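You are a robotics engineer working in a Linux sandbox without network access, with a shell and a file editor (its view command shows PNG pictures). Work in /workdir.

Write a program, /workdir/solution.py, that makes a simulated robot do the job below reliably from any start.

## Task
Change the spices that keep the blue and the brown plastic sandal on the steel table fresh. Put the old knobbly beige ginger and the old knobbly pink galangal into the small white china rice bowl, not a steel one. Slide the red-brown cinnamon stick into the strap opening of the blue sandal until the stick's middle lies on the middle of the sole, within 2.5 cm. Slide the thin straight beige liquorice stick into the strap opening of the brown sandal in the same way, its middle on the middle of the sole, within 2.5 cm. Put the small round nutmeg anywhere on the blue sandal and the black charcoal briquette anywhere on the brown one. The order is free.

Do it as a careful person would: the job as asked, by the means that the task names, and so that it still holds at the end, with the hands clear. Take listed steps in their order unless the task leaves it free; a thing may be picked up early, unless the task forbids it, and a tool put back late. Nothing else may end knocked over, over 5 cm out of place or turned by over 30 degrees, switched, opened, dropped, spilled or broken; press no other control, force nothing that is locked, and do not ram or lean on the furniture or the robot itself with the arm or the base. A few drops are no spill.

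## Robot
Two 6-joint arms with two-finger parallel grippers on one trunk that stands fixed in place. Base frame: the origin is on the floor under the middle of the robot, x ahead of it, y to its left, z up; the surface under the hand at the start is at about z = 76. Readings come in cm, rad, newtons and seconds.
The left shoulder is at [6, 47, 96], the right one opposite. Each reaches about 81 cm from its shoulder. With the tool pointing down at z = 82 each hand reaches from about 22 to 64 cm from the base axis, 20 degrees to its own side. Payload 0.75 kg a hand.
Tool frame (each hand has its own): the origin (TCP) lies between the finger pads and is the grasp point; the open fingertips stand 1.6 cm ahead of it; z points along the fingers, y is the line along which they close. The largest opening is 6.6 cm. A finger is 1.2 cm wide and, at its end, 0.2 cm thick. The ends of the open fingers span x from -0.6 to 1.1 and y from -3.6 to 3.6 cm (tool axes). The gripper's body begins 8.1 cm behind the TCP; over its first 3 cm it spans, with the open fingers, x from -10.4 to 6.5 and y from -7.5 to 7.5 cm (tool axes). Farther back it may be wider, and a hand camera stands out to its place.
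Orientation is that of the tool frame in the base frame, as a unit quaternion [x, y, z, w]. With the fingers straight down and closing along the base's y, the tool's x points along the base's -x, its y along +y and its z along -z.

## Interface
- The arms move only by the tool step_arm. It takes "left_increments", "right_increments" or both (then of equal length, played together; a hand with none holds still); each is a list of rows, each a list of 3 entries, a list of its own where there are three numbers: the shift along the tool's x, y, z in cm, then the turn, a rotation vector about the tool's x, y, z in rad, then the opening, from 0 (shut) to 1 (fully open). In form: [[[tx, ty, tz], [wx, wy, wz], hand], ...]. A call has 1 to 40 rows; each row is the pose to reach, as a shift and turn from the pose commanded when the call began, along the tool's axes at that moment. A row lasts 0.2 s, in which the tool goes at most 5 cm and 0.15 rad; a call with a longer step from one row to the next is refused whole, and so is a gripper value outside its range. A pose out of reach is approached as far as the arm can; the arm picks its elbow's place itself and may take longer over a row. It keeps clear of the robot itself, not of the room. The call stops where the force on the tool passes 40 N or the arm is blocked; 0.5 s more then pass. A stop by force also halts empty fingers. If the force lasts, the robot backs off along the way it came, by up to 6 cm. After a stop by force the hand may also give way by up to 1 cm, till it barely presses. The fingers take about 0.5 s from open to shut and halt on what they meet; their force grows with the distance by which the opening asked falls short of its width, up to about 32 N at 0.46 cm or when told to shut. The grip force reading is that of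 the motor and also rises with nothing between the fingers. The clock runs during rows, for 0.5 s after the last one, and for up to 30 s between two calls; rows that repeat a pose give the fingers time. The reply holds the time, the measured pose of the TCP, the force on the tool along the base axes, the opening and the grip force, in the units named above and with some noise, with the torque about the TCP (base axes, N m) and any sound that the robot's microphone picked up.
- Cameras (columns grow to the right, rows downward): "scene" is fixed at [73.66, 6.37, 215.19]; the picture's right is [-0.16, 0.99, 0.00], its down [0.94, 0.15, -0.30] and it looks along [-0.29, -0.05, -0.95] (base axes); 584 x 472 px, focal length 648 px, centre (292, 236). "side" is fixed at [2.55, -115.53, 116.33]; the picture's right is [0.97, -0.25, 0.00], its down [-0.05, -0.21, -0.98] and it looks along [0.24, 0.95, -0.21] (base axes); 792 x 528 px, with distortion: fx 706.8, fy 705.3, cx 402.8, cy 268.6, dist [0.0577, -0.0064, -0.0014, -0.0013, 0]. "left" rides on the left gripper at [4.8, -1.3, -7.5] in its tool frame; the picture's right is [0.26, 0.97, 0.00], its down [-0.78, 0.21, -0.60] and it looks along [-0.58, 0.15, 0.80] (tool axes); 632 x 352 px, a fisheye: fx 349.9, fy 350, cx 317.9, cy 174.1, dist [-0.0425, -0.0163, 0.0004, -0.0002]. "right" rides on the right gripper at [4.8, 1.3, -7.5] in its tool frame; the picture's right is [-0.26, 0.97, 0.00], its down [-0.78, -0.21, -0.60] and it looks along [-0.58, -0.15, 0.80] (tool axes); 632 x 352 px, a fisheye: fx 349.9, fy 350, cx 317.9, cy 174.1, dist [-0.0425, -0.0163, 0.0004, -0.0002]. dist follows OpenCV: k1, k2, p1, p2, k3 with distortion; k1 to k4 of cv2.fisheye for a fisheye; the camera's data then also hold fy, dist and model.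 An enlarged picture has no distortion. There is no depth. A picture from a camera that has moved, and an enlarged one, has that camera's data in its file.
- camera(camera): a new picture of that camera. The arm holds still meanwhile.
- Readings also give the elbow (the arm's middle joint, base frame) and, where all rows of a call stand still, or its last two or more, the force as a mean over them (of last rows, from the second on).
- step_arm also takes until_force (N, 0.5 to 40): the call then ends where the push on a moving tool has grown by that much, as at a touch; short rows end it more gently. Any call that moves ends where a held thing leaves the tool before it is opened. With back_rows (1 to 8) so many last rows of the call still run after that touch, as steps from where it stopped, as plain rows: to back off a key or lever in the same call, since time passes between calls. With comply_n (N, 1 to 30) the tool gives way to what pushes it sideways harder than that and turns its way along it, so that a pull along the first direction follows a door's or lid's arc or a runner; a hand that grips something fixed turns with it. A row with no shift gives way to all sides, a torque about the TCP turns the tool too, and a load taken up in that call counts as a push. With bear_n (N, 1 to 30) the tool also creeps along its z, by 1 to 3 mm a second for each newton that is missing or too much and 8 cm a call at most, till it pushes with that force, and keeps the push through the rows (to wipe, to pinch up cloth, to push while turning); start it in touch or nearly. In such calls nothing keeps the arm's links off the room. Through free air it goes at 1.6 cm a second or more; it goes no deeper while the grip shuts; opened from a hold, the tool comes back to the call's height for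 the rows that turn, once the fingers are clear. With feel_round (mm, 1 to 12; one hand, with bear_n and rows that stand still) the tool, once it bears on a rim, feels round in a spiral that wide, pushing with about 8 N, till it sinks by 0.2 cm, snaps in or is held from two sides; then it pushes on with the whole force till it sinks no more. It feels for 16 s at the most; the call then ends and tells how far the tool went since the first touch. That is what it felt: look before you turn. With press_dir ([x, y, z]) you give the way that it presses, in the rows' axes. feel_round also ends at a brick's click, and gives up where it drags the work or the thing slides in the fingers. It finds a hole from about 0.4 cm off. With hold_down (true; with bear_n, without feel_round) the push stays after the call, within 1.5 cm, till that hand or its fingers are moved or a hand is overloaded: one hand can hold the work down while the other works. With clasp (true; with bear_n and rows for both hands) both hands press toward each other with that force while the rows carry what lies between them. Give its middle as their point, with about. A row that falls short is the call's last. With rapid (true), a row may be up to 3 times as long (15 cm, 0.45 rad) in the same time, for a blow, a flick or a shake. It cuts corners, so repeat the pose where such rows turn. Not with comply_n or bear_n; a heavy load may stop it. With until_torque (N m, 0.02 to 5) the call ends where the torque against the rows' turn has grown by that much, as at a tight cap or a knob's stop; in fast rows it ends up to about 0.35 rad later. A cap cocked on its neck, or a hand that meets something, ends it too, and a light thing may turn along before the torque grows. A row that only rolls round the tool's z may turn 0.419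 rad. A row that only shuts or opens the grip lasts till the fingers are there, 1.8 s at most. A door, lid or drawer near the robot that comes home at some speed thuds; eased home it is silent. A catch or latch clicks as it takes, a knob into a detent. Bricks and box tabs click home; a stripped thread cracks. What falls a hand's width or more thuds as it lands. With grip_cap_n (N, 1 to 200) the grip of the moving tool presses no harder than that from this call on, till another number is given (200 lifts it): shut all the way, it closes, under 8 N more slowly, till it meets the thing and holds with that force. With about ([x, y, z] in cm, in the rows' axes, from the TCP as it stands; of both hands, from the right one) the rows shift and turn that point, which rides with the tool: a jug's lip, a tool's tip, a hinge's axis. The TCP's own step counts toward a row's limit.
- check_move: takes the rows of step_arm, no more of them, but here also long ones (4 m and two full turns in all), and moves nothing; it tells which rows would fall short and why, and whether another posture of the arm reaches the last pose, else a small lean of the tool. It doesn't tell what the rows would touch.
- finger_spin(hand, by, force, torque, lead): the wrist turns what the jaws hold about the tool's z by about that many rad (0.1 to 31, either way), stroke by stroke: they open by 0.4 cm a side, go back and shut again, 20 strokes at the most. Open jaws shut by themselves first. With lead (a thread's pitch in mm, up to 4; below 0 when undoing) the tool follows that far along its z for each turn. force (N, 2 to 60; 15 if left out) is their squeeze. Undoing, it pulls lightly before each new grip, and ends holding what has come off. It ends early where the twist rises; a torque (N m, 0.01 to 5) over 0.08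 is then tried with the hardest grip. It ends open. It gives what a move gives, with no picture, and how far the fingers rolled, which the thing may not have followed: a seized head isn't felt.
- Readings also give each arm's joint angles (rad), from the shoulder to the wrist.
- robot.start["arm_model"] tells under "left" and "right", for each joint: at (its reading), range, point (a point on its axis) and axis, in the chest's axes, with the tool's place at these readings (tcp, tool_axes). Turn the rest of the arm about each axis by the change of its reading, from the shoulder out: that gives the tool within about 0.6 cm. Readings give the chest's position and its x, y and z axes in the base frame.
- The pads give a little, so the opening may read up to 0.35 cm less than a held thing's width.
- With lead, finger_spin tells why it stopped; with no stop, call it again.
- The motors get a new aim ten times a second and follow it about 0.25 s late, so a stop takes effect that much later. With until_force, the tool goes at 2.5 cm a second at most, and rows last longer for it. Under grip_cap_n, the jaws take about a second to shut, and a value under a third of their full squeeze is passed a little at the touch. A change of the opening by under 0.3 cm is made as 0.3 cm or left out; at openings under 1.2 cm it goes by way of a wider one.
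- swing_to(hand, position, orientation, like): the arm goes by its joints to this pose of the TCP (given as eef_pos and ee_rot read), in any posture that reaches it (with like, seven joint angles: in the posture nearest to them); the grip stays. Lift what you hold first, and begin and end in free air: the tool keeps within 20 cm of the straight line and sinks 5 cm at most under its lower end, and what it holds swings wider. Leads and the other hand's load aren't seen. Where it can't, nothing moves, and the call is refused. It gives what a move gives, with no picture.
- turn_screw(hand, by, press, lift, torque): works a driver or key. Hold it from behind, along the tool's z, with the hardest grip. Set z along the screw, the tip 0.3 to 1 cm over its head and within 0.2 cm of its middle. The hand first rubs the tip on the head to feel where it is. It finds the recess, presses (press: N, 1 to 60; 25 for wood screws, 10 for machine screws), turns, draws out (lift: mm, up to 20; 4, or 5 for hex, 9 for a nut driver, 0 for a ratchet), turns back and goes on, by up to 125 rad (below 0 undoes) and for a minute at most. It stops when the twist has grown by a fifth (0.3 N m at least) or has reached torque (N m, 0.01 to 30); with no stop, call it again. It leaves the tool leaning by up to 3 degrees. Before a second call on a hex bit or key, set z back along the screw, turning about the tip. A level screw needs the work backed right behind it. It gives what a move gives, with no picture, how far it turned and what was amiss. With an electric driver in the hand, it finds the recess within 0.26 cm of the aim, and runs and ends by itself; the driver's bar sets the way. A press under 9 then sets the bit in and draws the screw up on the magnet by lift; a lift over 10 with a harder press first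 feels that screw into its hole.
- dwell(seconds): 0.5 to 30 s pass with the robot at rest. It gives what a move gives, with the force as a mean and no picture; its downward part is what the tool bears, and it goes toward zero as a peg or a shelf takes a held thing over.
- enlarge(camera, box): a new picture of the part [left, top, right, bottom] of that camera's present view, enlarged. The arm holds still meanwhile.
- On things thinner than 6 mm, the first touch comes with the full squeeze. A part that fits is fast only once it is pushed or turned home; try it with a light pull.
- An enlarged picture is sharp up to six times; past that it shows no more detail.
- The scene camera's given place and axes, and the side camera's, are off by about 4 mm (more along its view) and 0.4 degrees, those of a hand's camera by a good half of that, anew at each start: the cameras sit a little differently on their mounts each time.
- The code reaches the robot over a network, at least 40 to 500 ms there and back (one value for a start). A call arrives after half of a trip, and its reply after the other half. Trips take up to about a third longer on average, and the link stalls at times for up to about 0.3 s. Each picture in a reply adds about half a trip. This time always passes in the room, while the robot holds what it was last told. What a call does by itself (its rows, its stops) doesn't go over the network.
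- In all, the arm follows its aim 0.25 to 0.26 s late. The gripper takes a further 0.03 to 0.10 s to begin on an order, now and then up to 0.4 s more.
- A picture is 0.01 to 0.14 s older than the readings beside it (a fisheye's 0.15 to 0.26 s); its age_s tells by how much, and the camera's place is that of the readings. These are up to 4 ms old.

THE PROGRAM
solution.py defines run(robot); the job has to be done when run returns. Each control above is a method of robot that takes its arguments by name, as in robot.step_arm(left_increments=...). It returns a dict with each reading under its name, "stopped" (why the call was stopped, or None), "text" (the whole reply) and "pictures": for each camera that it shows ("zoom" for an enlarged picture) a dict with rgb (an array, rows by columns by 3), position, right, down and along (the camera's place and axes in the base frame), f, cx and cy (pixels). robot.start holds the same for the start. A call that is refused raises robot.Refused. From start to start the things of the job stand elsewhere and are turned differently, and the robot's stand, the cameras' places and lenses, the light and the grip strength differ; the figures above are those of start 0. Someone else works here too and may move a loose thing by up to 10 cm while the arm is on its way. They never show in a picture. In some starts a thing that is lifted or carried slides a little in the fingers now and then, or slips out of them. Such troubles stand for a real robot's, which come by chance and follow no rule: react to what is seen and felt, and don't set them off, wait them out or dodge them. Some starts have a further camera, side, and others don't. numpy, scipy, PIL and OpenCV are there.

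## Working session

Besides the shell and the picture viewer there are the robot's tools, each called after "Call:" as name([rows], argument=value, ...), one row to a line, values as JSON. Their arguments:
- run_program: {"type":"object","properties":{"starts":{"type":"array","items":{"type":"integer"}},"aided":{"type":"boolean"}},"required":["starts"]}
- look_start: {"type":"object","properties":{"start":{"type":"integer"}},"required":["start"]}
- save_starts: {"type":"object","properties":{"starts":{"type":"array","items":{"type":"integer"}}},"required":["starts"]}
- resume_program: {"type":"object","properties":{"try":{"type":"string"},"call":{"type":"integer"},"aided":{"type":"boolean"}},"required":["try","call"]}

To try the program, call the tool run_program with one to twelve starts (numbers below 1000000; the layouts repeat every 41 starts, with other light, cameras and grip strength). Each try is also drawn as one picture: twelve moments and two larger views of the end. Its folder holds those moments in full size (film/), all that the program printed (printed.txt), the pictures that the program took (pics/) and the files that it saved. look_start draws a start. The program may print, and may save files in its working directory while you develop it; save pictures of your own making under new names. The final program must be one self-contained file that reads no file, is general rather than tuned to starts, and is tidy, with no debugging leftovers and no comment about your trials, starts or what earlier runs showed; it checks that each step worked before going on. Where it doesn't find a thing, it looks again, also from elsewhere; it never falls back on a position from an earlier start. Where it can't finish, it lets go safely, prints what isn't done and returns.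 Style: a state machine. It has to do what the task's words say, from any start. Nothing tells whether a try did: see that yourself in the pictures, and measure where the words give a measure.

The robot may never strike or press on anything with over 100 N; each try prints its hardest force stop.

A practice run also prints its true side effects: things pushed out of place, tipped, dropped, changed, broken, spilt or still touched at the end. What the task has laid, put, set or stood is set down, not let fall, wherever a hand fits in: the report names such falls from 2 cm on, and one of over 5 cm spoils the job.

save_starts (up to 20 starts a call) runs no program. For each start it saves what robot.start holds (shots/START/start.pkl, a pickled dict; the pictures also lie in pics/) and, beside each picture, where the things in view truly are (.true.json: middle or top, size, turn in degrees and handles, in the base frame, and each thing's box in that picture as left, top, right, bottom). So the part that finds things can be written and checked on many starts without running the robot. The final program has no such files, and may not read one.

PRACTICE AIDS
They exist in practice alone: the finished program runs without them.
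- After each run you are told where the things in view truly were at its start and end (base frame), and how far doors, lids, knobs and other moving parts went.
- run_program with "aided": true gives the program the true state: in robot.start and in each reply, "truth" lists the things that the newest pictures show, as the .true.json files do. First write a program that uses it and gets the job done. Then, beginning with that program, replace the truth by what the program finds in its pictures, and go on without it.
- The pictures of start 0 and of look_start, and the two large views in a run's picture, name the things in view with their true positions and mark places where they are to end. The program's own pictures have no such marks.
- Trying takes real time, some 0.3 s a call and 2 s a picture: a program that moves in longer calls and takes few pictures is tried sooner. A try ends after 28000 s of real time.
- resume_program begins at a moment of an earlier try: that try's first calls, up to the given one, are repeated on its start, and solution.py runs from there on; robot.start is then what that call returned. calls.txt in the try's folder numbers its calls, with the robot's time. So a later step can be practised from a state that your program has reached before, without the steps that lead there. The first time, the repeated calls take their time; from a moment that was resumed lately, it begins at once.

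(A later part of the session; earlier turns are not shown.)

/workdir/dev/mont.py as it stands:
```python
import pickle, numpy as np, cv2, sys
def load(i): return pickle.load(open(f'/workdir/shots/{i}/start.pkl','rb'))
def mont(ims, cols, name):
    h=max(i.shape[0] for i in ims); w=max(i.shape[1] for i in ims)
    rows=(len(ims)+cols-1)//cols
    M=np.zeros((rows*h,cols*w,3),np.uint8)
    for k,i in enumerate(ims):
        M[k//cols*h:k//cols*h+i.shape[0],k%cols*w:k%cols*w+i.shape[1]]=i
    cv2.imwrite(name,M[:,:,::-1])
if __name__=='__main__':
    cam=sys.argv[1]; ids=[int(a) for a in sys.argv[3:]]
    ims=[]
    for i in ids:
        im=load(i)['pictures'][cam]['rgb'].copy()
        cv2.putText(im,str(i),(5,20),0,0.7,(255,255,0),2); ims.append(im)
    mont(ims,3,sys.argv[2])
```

View /workdir/view/s0.png

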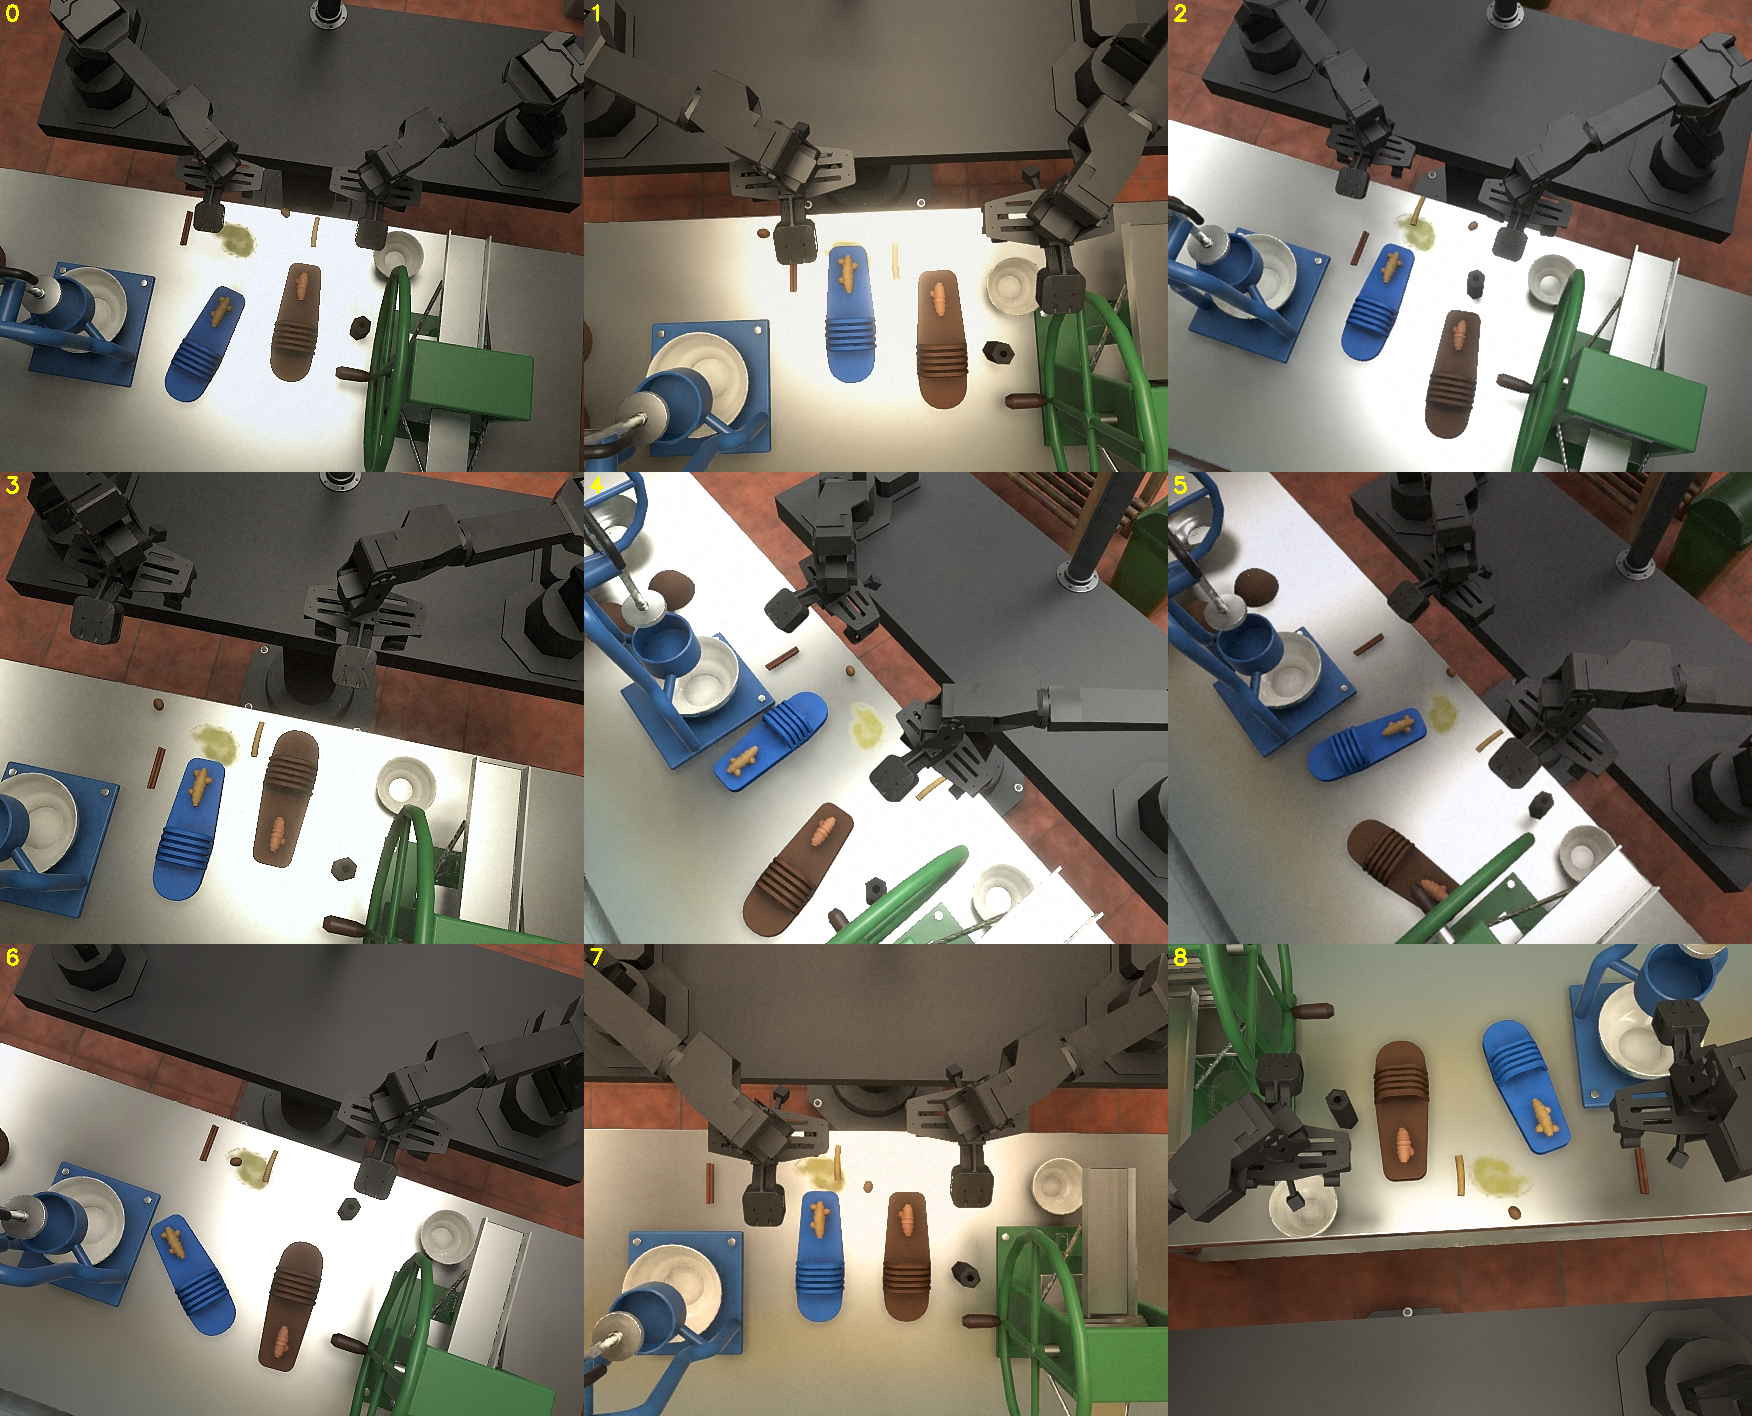

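```bash
cd /workdir; python3 dev/mont.py scene view/s2.png 18 19 20 21 22 23 24 25 26 27 28 29
python3 - <<'E'
import json,pickle,glob
for i in range(31):
    s=pickle.load(open(f'shots/{i}/start.pkl','rb'))
    T={}
    for f in sorted(glob.glob(f'shots/{i}/pics/*.true.json')):
        for t in json.load(open(f))['things']:
            T[(t['name'],tuple(t['centre']))]=t
    out=[]
    for k in sorted(T):
        t=T[k]
        n=t['name']
        sh={'charcoal briquette':'ch','cinnamon piece':'ci','galangal piece':'ga','ginger piece':'gi','green-flowered rice bowl':'bo','liquorice piece':'li','nutmeg':'nu','plastic sandal':'SA','sugar cane press wheel':'wh','ice shaver clamp':'ic'}.get(n)
        if sh: out.append(f"{sh}({t['centre'][0]:.0f},{t['centre'][1]:.0f}" + (f",{t['yaw']:.0f})" if sh in('SA','ci','li','ga','gi') else ')') + ('' if t.get('tilt',0)==0 else 'T'))
    print(i,' '.join(out))
E
```

```text
0 ch(51,17) ci(34,-24,-180) ga(44,4,-180) gi(52,-12,163) bo(34,23) ic(58,-39) li(31,5,-180) nu(28,-2) SA(51,4,0) SA(59,-14,-17) wh(61,20)
1 ch(54,24) ci(38,-13,-180) ga(44,14,-180) gi(39,-3,-180) bo(42,28) ic(58,-29) li(36,6,-180) nu(30,-19) SA(46,-3,0) SA(51,14,0) wh(61,30)
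2 ch(44,13) ci(43,-13,-180) ga(54,13,-171) gi(45,-5,179) bo(38,28) ic(58,-29) li(30,-4,180) nu(30,9) SA(52,-5,-1) SA(61,15,9) wh(61,30)
3 ch(58,15) ci(47,-22,-180) ga(54,3,-1) gi(49,-13,-180) bo(41,24) ic(63,-39) li(37,-5,-180) nu(35,-25) SA(47,3,179) SA(56,-13,0) wh(66,20)
4 ch(54,24) ci(39,-26,-180) ga(55,10,-163) gi(59,-11,7) bo(37,38) ic(58,-29) li(33,15,180) nu(30,-15) SA(51,-11,-173) SA(61,12,17) wh(61,30)
5 ch(34,26) ci(38,-26,-180) ga(59,25,106) gi(45,-5,166) bo(33,39) ic(58,-29) li(31,9,-180) nu(28,-8) SA(52,-6,-14) SA(61,18,-74) wh(61,30)
6 ch(37,19) ci(33,-13,-180) ga(66,15,4) gi(55,-12,-131) bo(36,39) li(33,1,180) nu(35,-6) SA(59,14,-176) SA(60,-6,49) wh(61,30)
7 ch(54,15) ci(37,-35,-180) ga(44,4,180) gi(44,-13,180) bo(37,33) ic(58,-39) li(33,-10,180) nu(38,-4) SA(51,-13,0) SA(51,4,0) wh(61,20)
8 ch(52,3) ci(40,-47,-180) ga(46,-7,-180) gi(49,-30,-162) bo(36,9) ic(63,-49) li(41,-16,180) nu(34,-25) SA(53,-7,0) SA(56,-28,18) wh(66,10)
9 ch(55,12) ci(36,-32,-180) ga(64,2,3) gi(47,-22,-171) bo(34,18) ic(58,-44) li(31,-12,180) nu(31,-18) SA(54,-21,9) SA(57,2,-177) wh(61,15)
10 ch(41,13) ci(36,-21,-180) ga(57,9,-116) gi(52,-8,-171) bo(37,28) ic(58,-29) li(30,-4,180) nu(28,-9) SA(59,-7,9) SA(60,16,64) wh(61,30)
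11 ch(59,24) ci(39,-27,-180) ga(44,14,-180) gi(42,-3,-169) bo(39,36) ic(58,-29) li(31,6,-180) nu(28,-7) SA(50,-2,11) SA(51,14,0) wh(61,30)
12 ch(50,28) ci(41,-22,-180) ga(67,16,14) gi(50,-6,-178) bo(37,28) ic(58,-29) li(30,5,180) nu(36,-6) SA(58,-6,2) SA(60,14,-166) wh(61,30)
13 ch(41,17) ci(38,-29,-180) ga(66,12,-59) gi(44,-3,180) bo(34,36) ic(58,-29) li(30,0,180) nu(35,-20) SA(51,-3,0) SA(62,18,121) wh(61,30)
14 ch(39,15) ci(38,-5,-180) ga(58,10,-168) gi(67,-12,-10) bo(34,28) ic(58,-29) li(32,8,-180) nu(43,-11) SA(60,-11,170) SA(65,12,12) wh(61,30)
15 ch(52,7) ci(33,-18,-180) ga(43,-2,-180) gi(64,-17,-9) bo(38,16) ic(58,-44) li(36,-10,180) nu(36,-25) SA(50,-2,0) SA(57,-16,171) wh(61,15)
16 ch(41,12) ci(38,-36,-180) ga(54,-0,-1) gi(70,-17,-12) bo(42,28) ic(63,-44) li(38,-8,180) nu(35,-32) SA(47,-0,179) SA(63,-16,168) wh(66,15)
17 ch(46,-8) ci(38,-42,-180) ga(57,-10,-93) gi(52,-27,1) bo(36,6) ic(58,-49) li(40,-19,180) nu(30,-37) SA(45,-27,-179) SA(57,-3,87) wh(61,10)
18 ch(56,8) ci(45,-40,-180) ga(55,-3,175) gi(61,-19,-173) bo(41,27) ic(63,-44) li(43,-8,180) nu(40,-20) SA(62,-4,-5) SA(68,-18,7) wh(66,15)
19 ch(58,18) ci(30,-24,-180) ga(44,4,180) gi(45,-22,-163) bo(33,23) ic(58,-39) li(33,-10,180) nu(29,-14) SA(51,4,0) SA(52,-20,17) wh(61,20)
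20 ch(63,9) ci(47,-39,-180) ga(52,-2,173) gi(52,-20,-171) bo(44,14) ic(63,-44) li(38,-10,180) nu(36,-20) SA(59,-19,9) SA(60,-3,-7) wh(66,15)
21 ch(49,10) ci(36,-33,-180) ga(54,-5,-3) gi(48,-31,-173) bo(35,12) ic(58,-49) li(33,-24,180) nu(39,-20) SA(47,-5,177) SA(56,-30,7) wh(61,10)
22 ch(59,29) ci(42,-27,-180) ga(44,14,180) gi(44,-3,180) bo(34,39) ic(58,-29) li(35,4,180) nu(32,-2) SA(51,-3,0) SA(51,14,0) wh(61,30)
23 ch(52,10) ci(40,-43,-180) ga(44,-1,178) gi(44,-18,-180) bo(31,14) ic(58,-44) li(32,-1,-180) nu(31,-25) SA(51,-0,-2) SA(51,-18,0) wh(61,15)
24 ch(52,28) ci(36,-26,-180) ga(46,16,-178) gi(59,-4,5) bo(33,18) ic(58,-29) li(32,7,180) nu(33,-9) SA(52,-5,-175) SA(53,16,2) wh(61,30)
25 ch(50,6) ci(33,-30,-180) ga(44,-6,180) gi(67,-20,25) bo(35,21) ic(58,-49) li(31,-4,180) nu(33,-16) SA(51,-6,0) SA(61,-23,-155) wh(61,10)
26 ch(51,7) ci(38,-40,-180) ga(55,-7,10) gi(68,-32,-2) bo(33,16) ic(58,-49) li(41,-20,180) nu(31,-24) SA(48,-9,-170) SA(61,-32,178) wh(61,10)
27 ch(46,18) ci(46,-32,-180) ga(49,-1,-180) gi(51,-20,171) bo(35,25) ic(63,-44) li(34,-2,-180) nu(36,-32) SA(56,-1,0) SA(58,-21,-9) wh(66,15)
28 ch(48,35) ci(36,-13,-180) ga(70,20,4) gi(41,6,-178) bo(31,35) ic(58,-19) li(31,21,-180) nu(38,16) SA(48,6,2) SA(63,20,-176) wh(61,40)
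29 ch(54,27) ci(37,-14,-180) ga(61,11,-9) gi(58,-6,170) bo(37,33) li(43,1,180) nu(31,5) SA(54,12,171) SA(65,-7,-10) wh(61,30)
30 ch(50,3) ci(37,-40,-180) ga(44,-6,180) gi(70,-28,-34) bo(36,8) ic(58,-49) li(30,-10,180) nu(30,-18) SA(51,-6,0) SA(64,-24,146) wh(61,10)
```

View /workdir/view/s1.png

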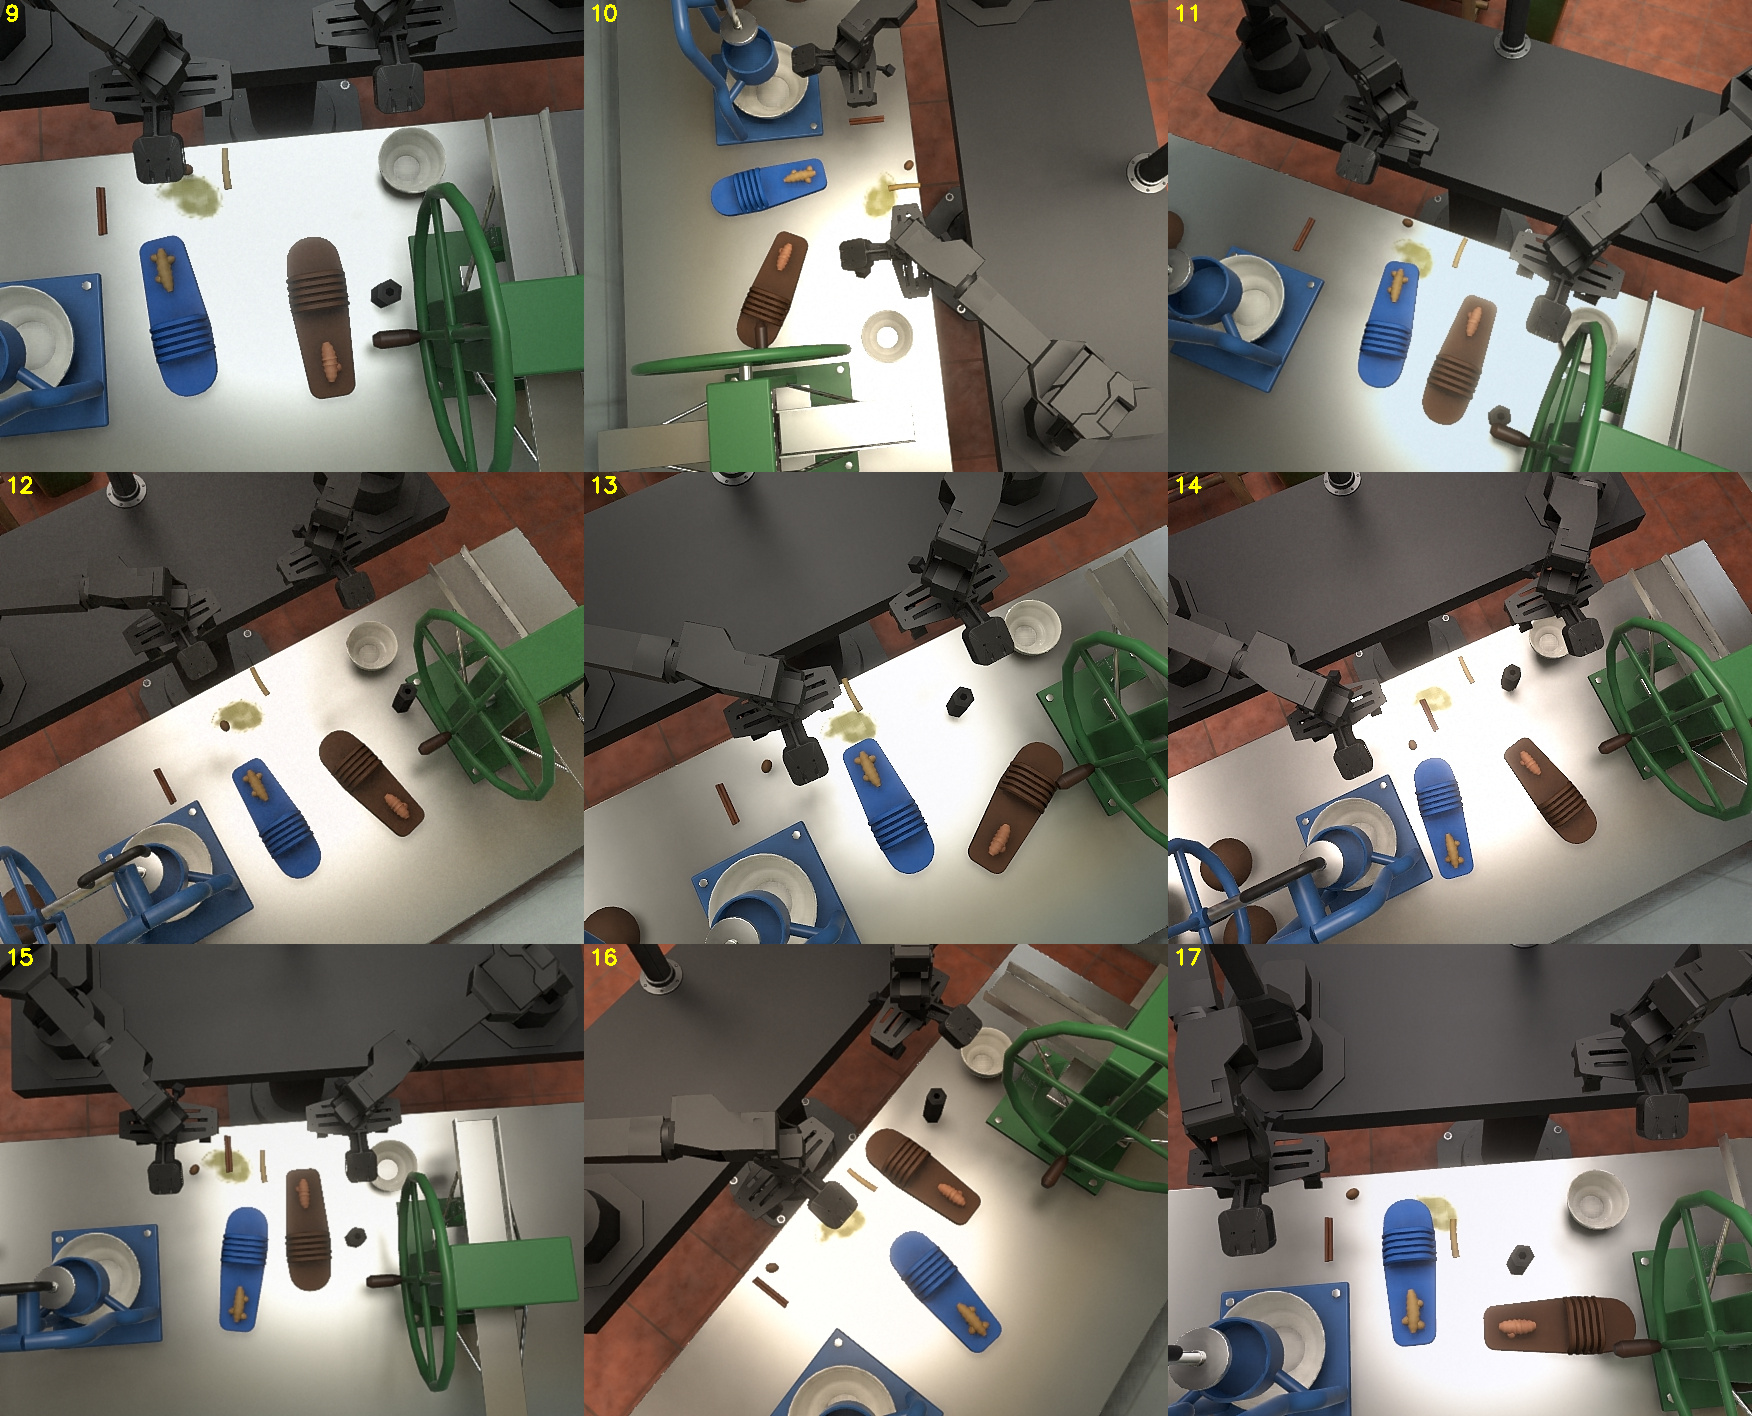

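View /workdir/view/s2.png

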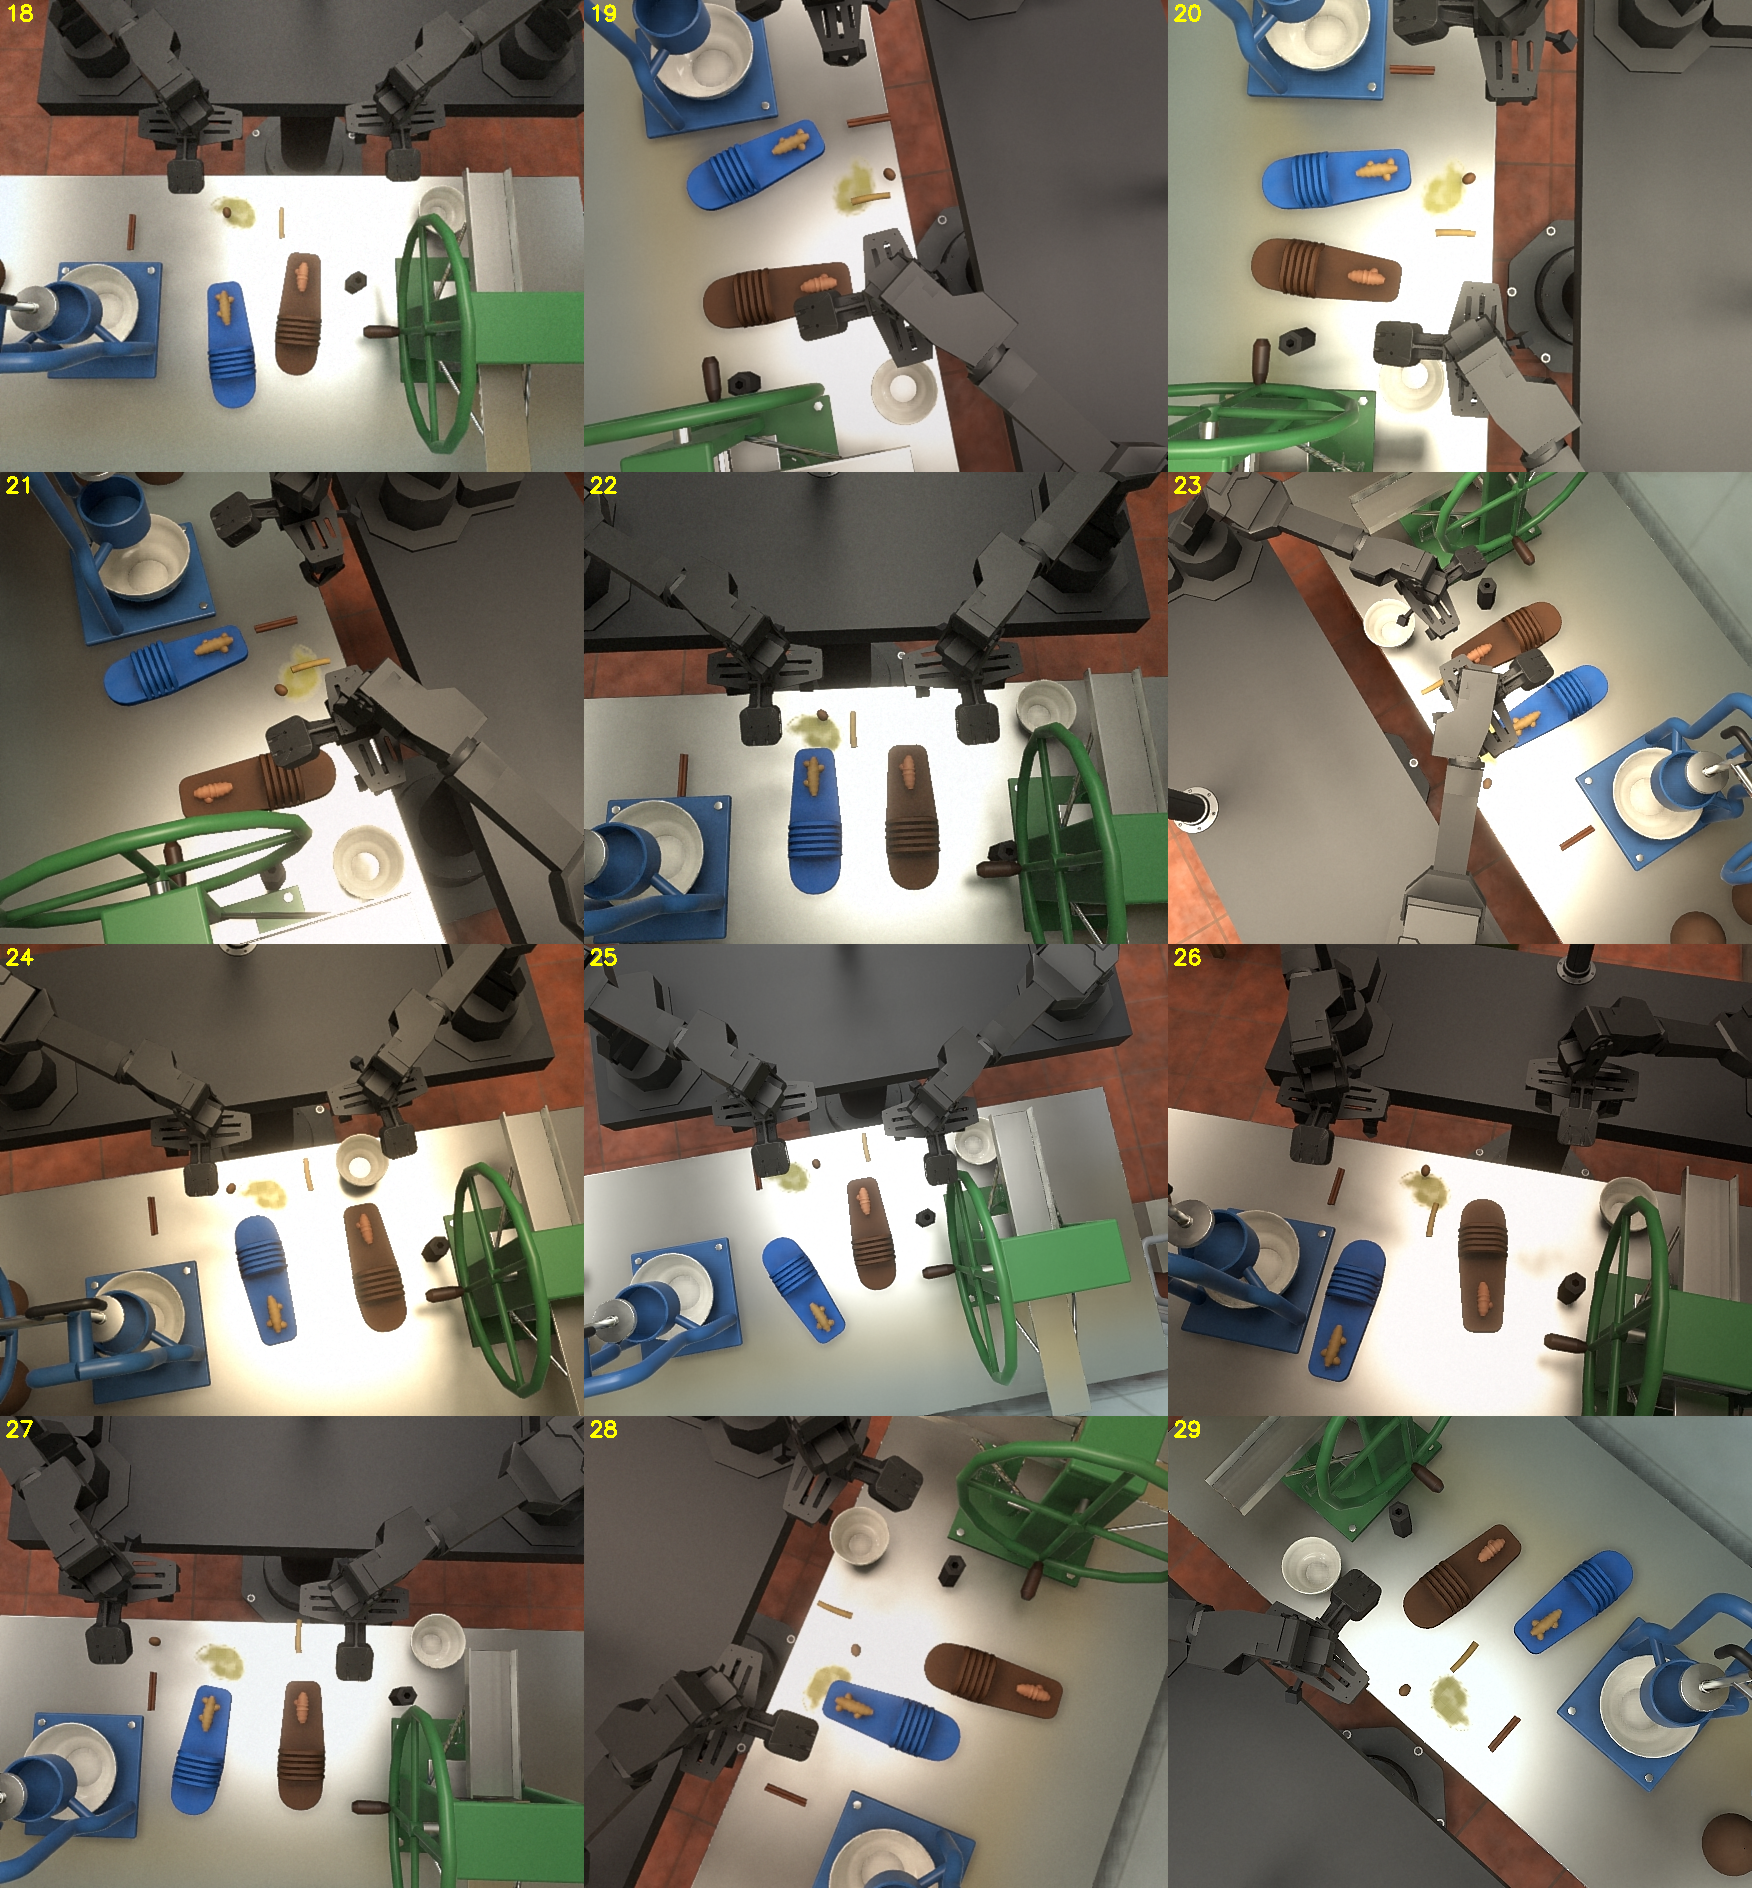

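```bash
cd /workdir; cat > dev/explib.py <<'E'
import numpy as np, pickle, time
from scipy.spatial.transform import Rotation as Rot
LOG=[]
def keep(tag,r):
    d={k:v for k,v in r.items()}
    d['tag']=tag; LOG.append(d); return r
def dump():
    pickle.dump(LOG,open('log.pkl','wb'))
def pose(r,h):
    return np.array(r[h+'_eef_pos'],float), Rot.from_quat(r[h+'_ee_rot']).as_matrix()
DOWN=np.array([[-1,0,0],[0,1,0],[0,0,-1.]])
def ori(yaw=0,tilt=0,az=0):
    a=np.radians(az); ax=np.array([np.sin(a),-np.cos(a),0])
    return Rot.from_rotvec(ax*np.radians(tilt)).as_matrix()@Rot.from_euler('z',yaw,degrees=True).as_matrix()@DOWN
class Ex:
    def __init__(s,robot):
        s.robot=robot; s.r=keep('start',robot.start); s.cmd={h:pose(s.r,h) for h in('left','right')}; s.g={'left':1.,'right':1.}
    def go(s,h,p,R,g=None,v=2.5,w=0.12,hold=1,tag='go',rel=False,**kw):
        p0,R0=pose(s.r,h) if rel else s.cmd[h]
        p=np.array(p,float)
        if g is not None: s.g[h]=g
        d=R0.T@(p-p0); rv=Rot.from_matrix(R0.T@R).as_rotvec()
        n=int(max(1,np.ceil(np.linalg.norm(d)/v),np.ceil(np.linalg.norm(rv)/w)))
        n=min(n,40-hold)
        rows=[[list(d*k/n),list(rv*k/n),s.g[h]] for k in list(range(1,n+1))+[n]*hold]
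        s.r=keep(tag,s.robot.step_arm(**{h+'_increments':rows},**kw))
        s.cmd[h]=(p,R); LOG[-1]['cmd']=(h,p,R)
        pm,Rm=pose(s.r,h)
        print(tag,h,'cmd',p.round(2),'err',(pm-p).round(2),'rot',np.degrees(Rot.from_matrix(Rm@R.T).as_rotvec()).round(2),'F',s.r[h+'_ft_force'],'w',s.r[h+'_gripper_width'],s.r[h+'_gripper_force'],'t',s.r['clock'],s.r['stopped'],list(s.r.get('pictures',{})))
        return s.r
    def cam(s,c,tag=None):
        r=keep(tag or c,s.robot.camera(camera=c)); return r
    def zoom(s,c,box,tag=None):
        r=keep(tag or 'zoom'+c,s.robot.enlarge(camera=c,box=[int(b) for b in box])); return r
    def zoomat(s,c,P,size,tag=None):
        pic=s.robot.start['pictures'][c]; v=np.array(P)-pic['position']; z=v@pic['along']
        u=pic['cx']+pic['f']*(v@pic['right'])/z; w=pic['cy']+pic['f']*(v@pic['down'])/z; r=size/2*pic['f']/z
        H,W=pic['rgb'].shape[:2]
        return s.zoom(c,[max(0,u-r),max(0,w-r),min(W,u+r),min(H,w+r)],tag)
E
cat > dev/e1.py <<'E'
def run(robot):
    e=Ex(robot)
    try:
        r=e.go('left',(22,30,108),ori(0)); print(r['text']); print([k for k in r])
        r=e.go('right',(30,-25,100),ori(0))
        r=e.zoomat('side',(30,-25,112),34); print(r['text']); print({k:(v.shape if k=='rgb' else v) for k,v in r['pictures']['zoom'].items()})
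        e.go('right',(30,-25,100),ori(90)); e.zoomat('side',(30,-25,112),34)
        e.go('right',(30,-25,100),ori(90),g=0,hold=4); e.zoomat('side',(30,-25,106),20)
        e.go('right',(30,-25,100),ori(0),g=0); e.zoomat('side',(30,-25,106),20)
        r=e.cam('right'); print(r['text'])
        e.go('right',(20,-30,108),ori(0),g=1)
        e.zoomat('side',(55,25,100),62); e.zoomat('side',(58,-14,79),30); e.zoomat('side',(58,-39,100),70)
        e.zoomat('scene',(59,-14.4,79),30); e.zoomat('scene',(51,4,79),30); e.zoomat('scene',(55,28,90),60); e.cam('scene')
        e.go('right',(36,-8,90),ori(0)); e.cam('right')
        e.go('right',(36,-8,80),ori(0),g=0.5); e.cam('right')
        r=e.go('right',(36,-8,74),ori(0),v=0.3,until_force=4); print(r['text']); e.cam('right'); e.zoomat('side',(36,-8,78),14)
        r=keep('dwell',robot.dwell(seconds=1)); print(r['text'])
        p,R=pose(r,'right'); e.r=r
        e.go('right',p+[0,0,3],R,rel=True); 
        e.go('right',(36,-8,80),ori(0),rel=True);e.go('right',(36,-8,80),ori(0),rel=True);e.go('right',(36,-8,80),ori(0),rel=True)
        e.cmd['right']=(np.array([36,-8,80.]),ori(0))
        for z in np.arange(79.5,75.9,-0.5): e.go('right',(36,-8,z),ori(0),tag='probe')
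        e.zoomat('side',(36,-8,78),14)
        e.go('right',(36,-8,95),ori(0))
        r=robot.check_move(right_increments=[[[-60,0,0],[0,0,0],1]]); print(r)
    finally:
        dump()
E
cat dev/explib.py dev/e1.py > solution.py
```

```text
(no output)
```

Call:
run_program(starts=[0], aided=true)

```text
start 0: the program ran to its end; ended at 42 s after 41 calls; force stops 0; side effects: none; picture: runs/003_start0/film.png
truly, at the start (base frame, cm): ginger piece middle [52.1, -12.2, 78.8], turned 163.0 degrees; green-flowered rice bowl middle [34.5, 23.1, 78.8], turned 46.0 degrees; galangal piece middle [44.0, 3.7, 78.9], turned -180.0 degrees; cinnamon piece middle [34.4, -23.7, 76.5], turned -180.0 degrees; plastic sandal middle [59.0, -14.4, 79.0], turned -17.0 degrees; liquorice piece middle [30.7, 4.8, 76.5], turned -180.0 degrees; plastic sandal middle [51.2, 4.0, 79.0], turned 0.0 degrees; nutmeg middle [27.5, -2.4, 76.9], turned -127.0 degrees; charcoal briquette middle [51.2, 17.1, 80.5], turned 88.0 degrees; sugar cane press wheel middle [61.4, 20.1, 103.4], turned to 0.0 degrees (shut 0.0, open 360.0); sugar cane press upper roller middle [61.4, 33.0, 105.5], turned to 0.0 degrees (shut 0.0, open 360.0); sugar cane press lower roller middle [61.4, 33.0, 96.8], turned to -0.0 degrees (shut 0.0, open 360.0); ice shaver spiked plate middle [58.4, -39.0, 106.5], turned to 0.0 degrees (shut 0.0, open 360.0); glass mug middle [51.6, 33.0, 82.2], turned -180.0 degrees; ice shaver clamp middle [58.4, -39.0, 119.4], slid to 0.0 (shut 0.0, open 8.5); green-flowered soup bowl middle [56.9, -39.0, 81.1], turned 90.0 degrees
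truly, at the end (base frame, cm): ginger piece middle [52.1, -12.2, 78.8], turned 163.0 degrees; green-flowered rice bowl middle [34.5, 23.1, 78.8], turned 46.0 degrees; galangal piece middle [44.0, 3.7, 78.9], turned -180.0 degrees; cinnamon piece middle [34.4, -23.7, 76.5], turned -180.0 degrees; plastic sandal middle [59.0, -14.4, 79.0], turned -17.0 degrees; liquorice piece middle [30.7, 4.8, 76.5], turned -180.0 degrees; plastic sandal middle [51.2, 4.0, 79.0], turned 0.0 degrees; nutmeg middle [27.5, -2.4, 76.9], turned -127.0 degrees; charcoal briquette middle [51.2, 17.1, 80.5], turned 88.0 degrees; sugar cane press wheel middle [61.4, 20.1, 103.4], turned to 0.0 degrees (shut 0.0, open 360.0); green-flowered soup bowl middle [56.9, -39.0, 81.1], turned 90.0 degrees; ice shaver spiked plate middle [58.4, -39.0, 106.5], turned to 0.0 degrees (shut 0.0, open 360.0); sugar cane press upper roller middle [61.4, 33.0, 105.5], turned to 0.0 degrees (shut 0.0, open 360.0); glass mug middle [51.6, 33.0, 82.2], turned -180.0 degrees; sugar cane press lower roller middle [61.4, 33.0, 96.8], turned to -0.0 degrees (shut 0.0, open 360.0)
truly, parts that move: sugar cane press wheel turns from 0 (shut) to 360 (open) degrees: 0 at the start, 0 to 0 on the way, 0 at the end; sugar cane press upper roller turns from 0 (shut) to 360 (open) degrees: 0 at the start, 0 to 0 on the way, 0 at the end; sugar cane press lower roller turns from 0 (shut) to 360 (open) degrees: -0 at the start, -0 to -0 on the way, -0 at the end; ice shaver spiked plate turns from 0 (shut) to 360 (open) degrees: 0 at the start, 0 to 0 on the way, 0 at the end; ice shaver clamp slides from 0 (shut) to 85 (open) mm: 0 at the start, 0 to 0 on the way, 0 at the end; ice shaver wheel turns from 0 (shut) to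 360 (open) degrees: 0 at the start, 0 to 0 on the way, 0 at the end
sture reaches the last pose from here)', 'right hand would fall short': 'row 1 (row 1: the arm is stretched; short by 47.5 cm and 0.0 rad; no clear posture reaches the last pose from here)', 'truth': [{'name': 'ginger piece', 'centre': [52.1, -12.2, 78.8], 'size': [7.1, 3.9, 2.1], 'yaw': 163.0, 'tilt': 0, 'foot_top_z': [77.8, 79.9]}, {'name': 'green-flowered rice bowl', 'centre': [34.5, 23.1, 78.8], 'size': [10.8, 10.3, 5.6], 'yaw': 46.0, 'tilt': 0, 'foot_top_z': [76.0, 81.6]}, {'name': 'galangal piece', 'centre': [44.0, 3.7, 78.9], 'size': [6.1, 3.0, 2.3], 'yaw': -180.0, 'tilt': 0, 'foot_top_z': [77.8, 80.1]}, {'name': 'cinnamon piece', 'centre': [34.4, -23.7, 76.5], 'size': [8.0, 1.5, 1.0], 'yaw': -180.0, 'tilt': 0, 'foot_top_z': [76.0, 77.0]}, {'name': 'plastic sandal', 'centre': [59.0, -14.4, 79.0], 'size': [25.5, 10.2, 6.0], 'yaw': -17.0, 'tilt': 0, 'foot_top_z': [76.0, 82.0]}, {'name': 'liquorice piece', 'centre': [30.7, 4.8, 76.5], 'size': [7.1, 1.5, 0.9], 'yaw': -180.0, 'tilt': 0, 'foot_top_z': [76.0, 76.9]}, {'name': 'plastic sandal', 'centre': [51.2, 4.0, 79.0], 'size': [25.5, 10.2, 6.0], 'yaw': 0.0, 'tilt': 0, 'foot_top_z': [76.0, 82.0]}, {'name': 'nutmeg', 'centre': [27.5, -2.4, 76.9], 'size': [2.6, 2.0, 1.9], 'yaw': -127.0, 'tilt': 0, 'foot_top_z': [76.0, 77.9]}, {'name': 'charcoal briquette', 'centre': [51.2, 17.1, 80.5], 'size': [4.0, 3.5, 9.0], 'yaw': 88.0, 'tilt': 0, 'foot_top_z': [76.0, 85.0]}, {'name': 'sugar cane press wheel', 'centre': [61.4, 20.1, 103.4], 'handles': [[61.4, 16.0, 87.5]], 'moves': 'turns', 'axis': [0.0, 1.0, 0.0], 'pivot': [61.4, 21.5, 104.5], 'now': 0.0, 'shut_open': [0.0, 360.0]}, {'name': 'green-flowered soup bowl', 'centre': [56.9, -39.0, 81.1], 'size': [17.6, 16.7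, 7.5], 'yaw': 90.0, 'tilt': 0, 'foot_top_z': [77.4, 84.9]}, {'name': 'ice shaver spiked plate', 'centre': [58.4, -39.0, 106.5], 'moves': 'turns', 'axis': [0.0, 0.0, 1.0], 'pivot': [58.4, -39.0, 106.5], 'now': 0.0, 'shut_open': [0.0, 360.0]}, {'name': 'sugar cane press upper roller', 'centre': [61.4, 33.0, 105.5], 'moves': 'turns', 'axis': [0.0, 1.0, 0.0], 'pivot': [61.4, 33.0, 105.5], 'now': 0.0, 'shut_open': [0.0, 360.0]}, {'name': 'glass mug', 'centre': [51.6, 33.0, 82.2], 'size': [11.6, 7.6, 10.0], 'yaw': -180.0, 'tilt': 0, 'foot_top_z': [77.2, 87.2]}, {'name': 'sugar cane press lower roller', 'centre': [61.4, 33.0, 96.8], 'moves': 'turns', 'axis': [0.0, 1.0, 0.0], 'pivot': [61.4, 33.0, 96.8], 'now': -0.0, 'shut_open': [0.0, 360.0]}], 'pictures': {}}
```

```bash
cd /workdir; ls runs/003_start0 runs/003_start0/pics | tr '\n' ' '; grep -v "^left_\|^chest" runs/003_start0/printed.txt | cut -c1-330 | head -120
```

```text
runs/003_start0: calls.txt film film.png log.pkl pics printed.txt solution.py  runs/003_start0/pics: 000_left.json 000_left.png 000_right.json 000_right.png 000_scene.json 000_scene.png 000_side.json 000_side.png 003_zoom.json 003_zoom.png 006_zoom.json 006_zoom.png 008_zoom.json 008_zoom.png 011_zoom.json 011_zoom.png 012_right.json 012_right.png 014_zoom.json 014_zoom.png 015_zoom.json 015_zoom.png 016_zoom.json 016_zoom.png 017_zoom.json 017_zoom.png 018_zoom.json 018_zoom.png 019_zoom.json 019_zoom.png 020_scene.json 020_scene.png 022_right.json 022_right.png 025_right.json 025_right.png 027_right.json 027_right.png 028_zoom.json 028_zoom.png 045_zoom.json 045_zoom.png go left cmd [ 22.  30. 108.] err [ 0.19 -0.34 -0.1 ] rot [-0.11  0.11 -0.11] F [6.9, -8.7, 4.5] w 6.6 0.0 t 2.4 None []
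clock: 2.4
right_eef_pos: [33.19, -12.37, 102.18]
right_ee_rot: [0.0, 1.0, -0.005, -0.004]
right_ft_force: [4.1, 4.6, 2.8]
right_moment: [-0.24, 0.14, 0.01]
right_gripper_width: 6.6
right_gripper_force: 0.1
right_joint angles: [0.906, 0.29, 0.0, 1.311, 0.0, 1.553, 0.904]
right_elbow: [14.81, -35.8, 123.0]
left joints allow a turn about the tool's z of: [3.84, -2.094]
['stopped', 'text', 'clock', 'left_eef_pos', 'left_ee_rot', 'left_ft_force', 'left_moment', 'left_gripper_width', 'left_gripper_force', 'left_joint angles', 'left_elbow', 'right_eef_pos', 'right_ee_rot', 'right_ft_force', 'right_moment', 'right_gripper_width', 'right_gripper_force', 'right_joint angles', 'right_elbow', "left joi
go right cmd [ 30. -25. 100.] err [ 0.    0.29 -0.3 ] rot [-0.46  0.46 -0.23] F [10.6, 11.1, 2.9] w 6.6 0.1 t 4.4 None []
2.04 times; it has an f, cx and cy of its own
{'position': array([   2.55, -115.53,  116.33]), 'right': array([ 0.9689, -0.2473,  0.    ]), 'down': array([-0.0529, -0.2074, -0.9768]), 'along': array([ 0.2416,  0.9465, -0.214 ]), 'f': 1443.5, 'cx': 332.3, 'cy': 508.5, 'age_s': 0.049, 'rgb': (524, 792, 3)}
go right cmd [ 30. -25. 100.] err [ 0.05  0.15 -0.32] rot [ 0.    0.32 -0.16] F [7.4, 8.2, -0.7] w 6.6 0.0 t 8.1 None []
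go right cmd [ 30. -25. 100.] err [ 0.04  0.13 -0.35] rot [ 0.    0.32 -0.16] F [10.1, 10.1, 2.3] w 0.0 22.6 t 10.2 None []
go right cmd [ 30. -25. 100.] err [ 0.02  0.06 -0.33] rot [-0.11  0.23  0.  ] F [5.6, 4.7, -2.0] w 0.0 23.2 t 14.1 None []
taken
go right cmd [ 20. -30. 108.] err [ 0.02  0.01 -0.07] rot [ 0.34 -0.23  0.  ] F [7.2, 6.8, 5.3] w 6.6 0.1 t 16.3 None []
go right cmd [36. -8. 90.] err [-0.02 -0.21  0.35] rot [ 0.23 -0.11 -0.11] F [-11.6, -16.0, -2.1] w 6.6 0.0 t 20.8 None []
go right cmd [36. -8. 80.] err [0.29 0.24 0.83] rot [ 0.46 -0.57 -0.11] F [3.6, 4.7, 4.5] w 3.3 0.1 t 22.5 None []
go right cmd [36. -8. 74.] err [0.33 0.3  3.64] rot [ 0.34 -0.46 -0.11] F [-1.1, -1.6, 1.4] w 3.27 0.0 t 25.7 stopped in row 12 (right hand): the force on the tool changed by as much as was asked; the commanded pose now lies on the row's line, as far along as the tool got []
clock: 25.7
right_eef_pos: [36.33, -7.7, 77.64]
right_ee_rot: [0.001, 1.0, 0.003, 0.004]
right_ft_force: [-1.1, -1.6, 1.4]
right_moment: [0.26, -0.23, -0.01]
right_gripper_width: 3.27
right_gripper_force: 0.0
right_joint angles: [0.915, 0.733, 0.0, 1.429, -0.003, 0.969, 0.916]
right_elbow: [20.9, -27.61, 114.3]
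right joints allow a turn about the tool's z of: [2.094, -3.84]
stopped in row 12 (right hand): the force on the tool changed by as much as was asked; the commanded pose now lies on the row's line, as far along as the tool got
clock: 27.6
right_eef_pos: [36.33, -7.7, 77.65]
right_ee_rot: [0.001, 1.0, 0.003, 0.004]
right_ft_force: [-0.2, -0.3, 0.3]
right_mean force: [-0.41, -0.43, 0.22]
right_moment: [-0.07, 0.0, 0.0]
right_gripper_width: 3.3
right_gripper_force: 0.0
right_joint angles: [0.915, 0.733, 0.0, 1.429, -0.003, 0.969, 0.916]
right_elbow: [20.9, -27.61, 114.3]
go right cmd [36.33 -7.7  80.65] err [-0.37 -0.5  -1.38] rot [-1.15  0.8  -0.  ] F [0.9, 2.1, -8.7] w 3.3 0.1 t 28.7 None []
go right cmd [36. -8. 80.] err [ 0.06 -0.09 -0.19] rot [-0.46  0.23 -0.11] F [-1.8, -2.6, -8.0] w 3.3 0.0 t 29.7 None []
go right cmd [36. -8. 80.] err [0.18 0.3  0.37] rot [ 0.57 -0.23  0.34] F [10.8, 13.8, -4.7] w 3.3 0.0 t 30.7 None []
go right cmd [36. -8. 80.] err [0.1  0.09 0.15] rot [ 0.46 -0.34 -0.23] F [12.3, 15.7, -5.1] w 3.3 0.0 t 31.7 None []
probe right cmd [36.  -8.  79.5] err [0.14 0.14 0.6 ] rot [ 0.57 -0.57 -0.23] F [0.7, 0.7, -3.5] w 3.3 0.0 t 32.7 None []
probe right cmd [36. -8. 79.] err [0.21 0.23 1.11] rot [ 0.8  -0.69 -0.23] F [5.7, 7.2, -0.5] w 3.3 0.1 t 33.7 None []
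probe right cmd [36.  -8.  78.5] err [0.32 0.38 1.62] rot [ 1.26 -1.03 -0.23] F [1.8, 3.4, 2.1] w 3.3 0.2 t 34.7 None []
probe right cmd [36. -8. 78.] err [0.44 0.53 2.06] rot [ 1.83 -1.37 -0.11] F [3.9, 3.8, 4.7] w 3.3 0.1 t 35.7 None []
probe right cmd [36.  -8.  77.5] err [0.43 0.57 2.04] rot [ 1.83 -1.37 -0.11] F [0.9, 1.8, 5.5] w 3.3 0.1 t 36.6 None []
probe right cmd [36. -8. 77.] err [0.44 0.58 2.02] rot [ 1.72 -1.26 -0.23] F [0.3, -0.1, 4.8] w 3.3 0.1 t 37.6 None []
probe right cmd [36.  -8.  76.5] err [0.45 0.58 1.99] rot [ 1.83 -1.37 -0.11] F [1.0, 1.0, 5.1] w 3.3 0.0 t 38.6 None []
probe right cmd [36. -8. 76.] err [0.47 0.62 1.95] rot [ 1.83 -1.37 -0.11] F [1.6, 1.7, 5.5] w 3.3 0.0 t 39.6 None []
go right cmd [36. -8. 95.] err [-0.19 -0.22 -0.42] rot [-0.23  0.23 -0.23] F [-1.3, -1.4, -8.5] w 3.3 0.1 t 42.1 None []
{'stopped': None, 'text': 'right hand would fall short: row 1 (row 1: the arm is stretched; short by 47.5 cm and 0.0 rad; no clear posture reaches the last pose from here)', 'right hand would fall short': 'row 1 (row 1: the arm is stretched; short by 47.5 cm and 0.0 rad; no clear posture reaches the last pose from here)', 'truth
```

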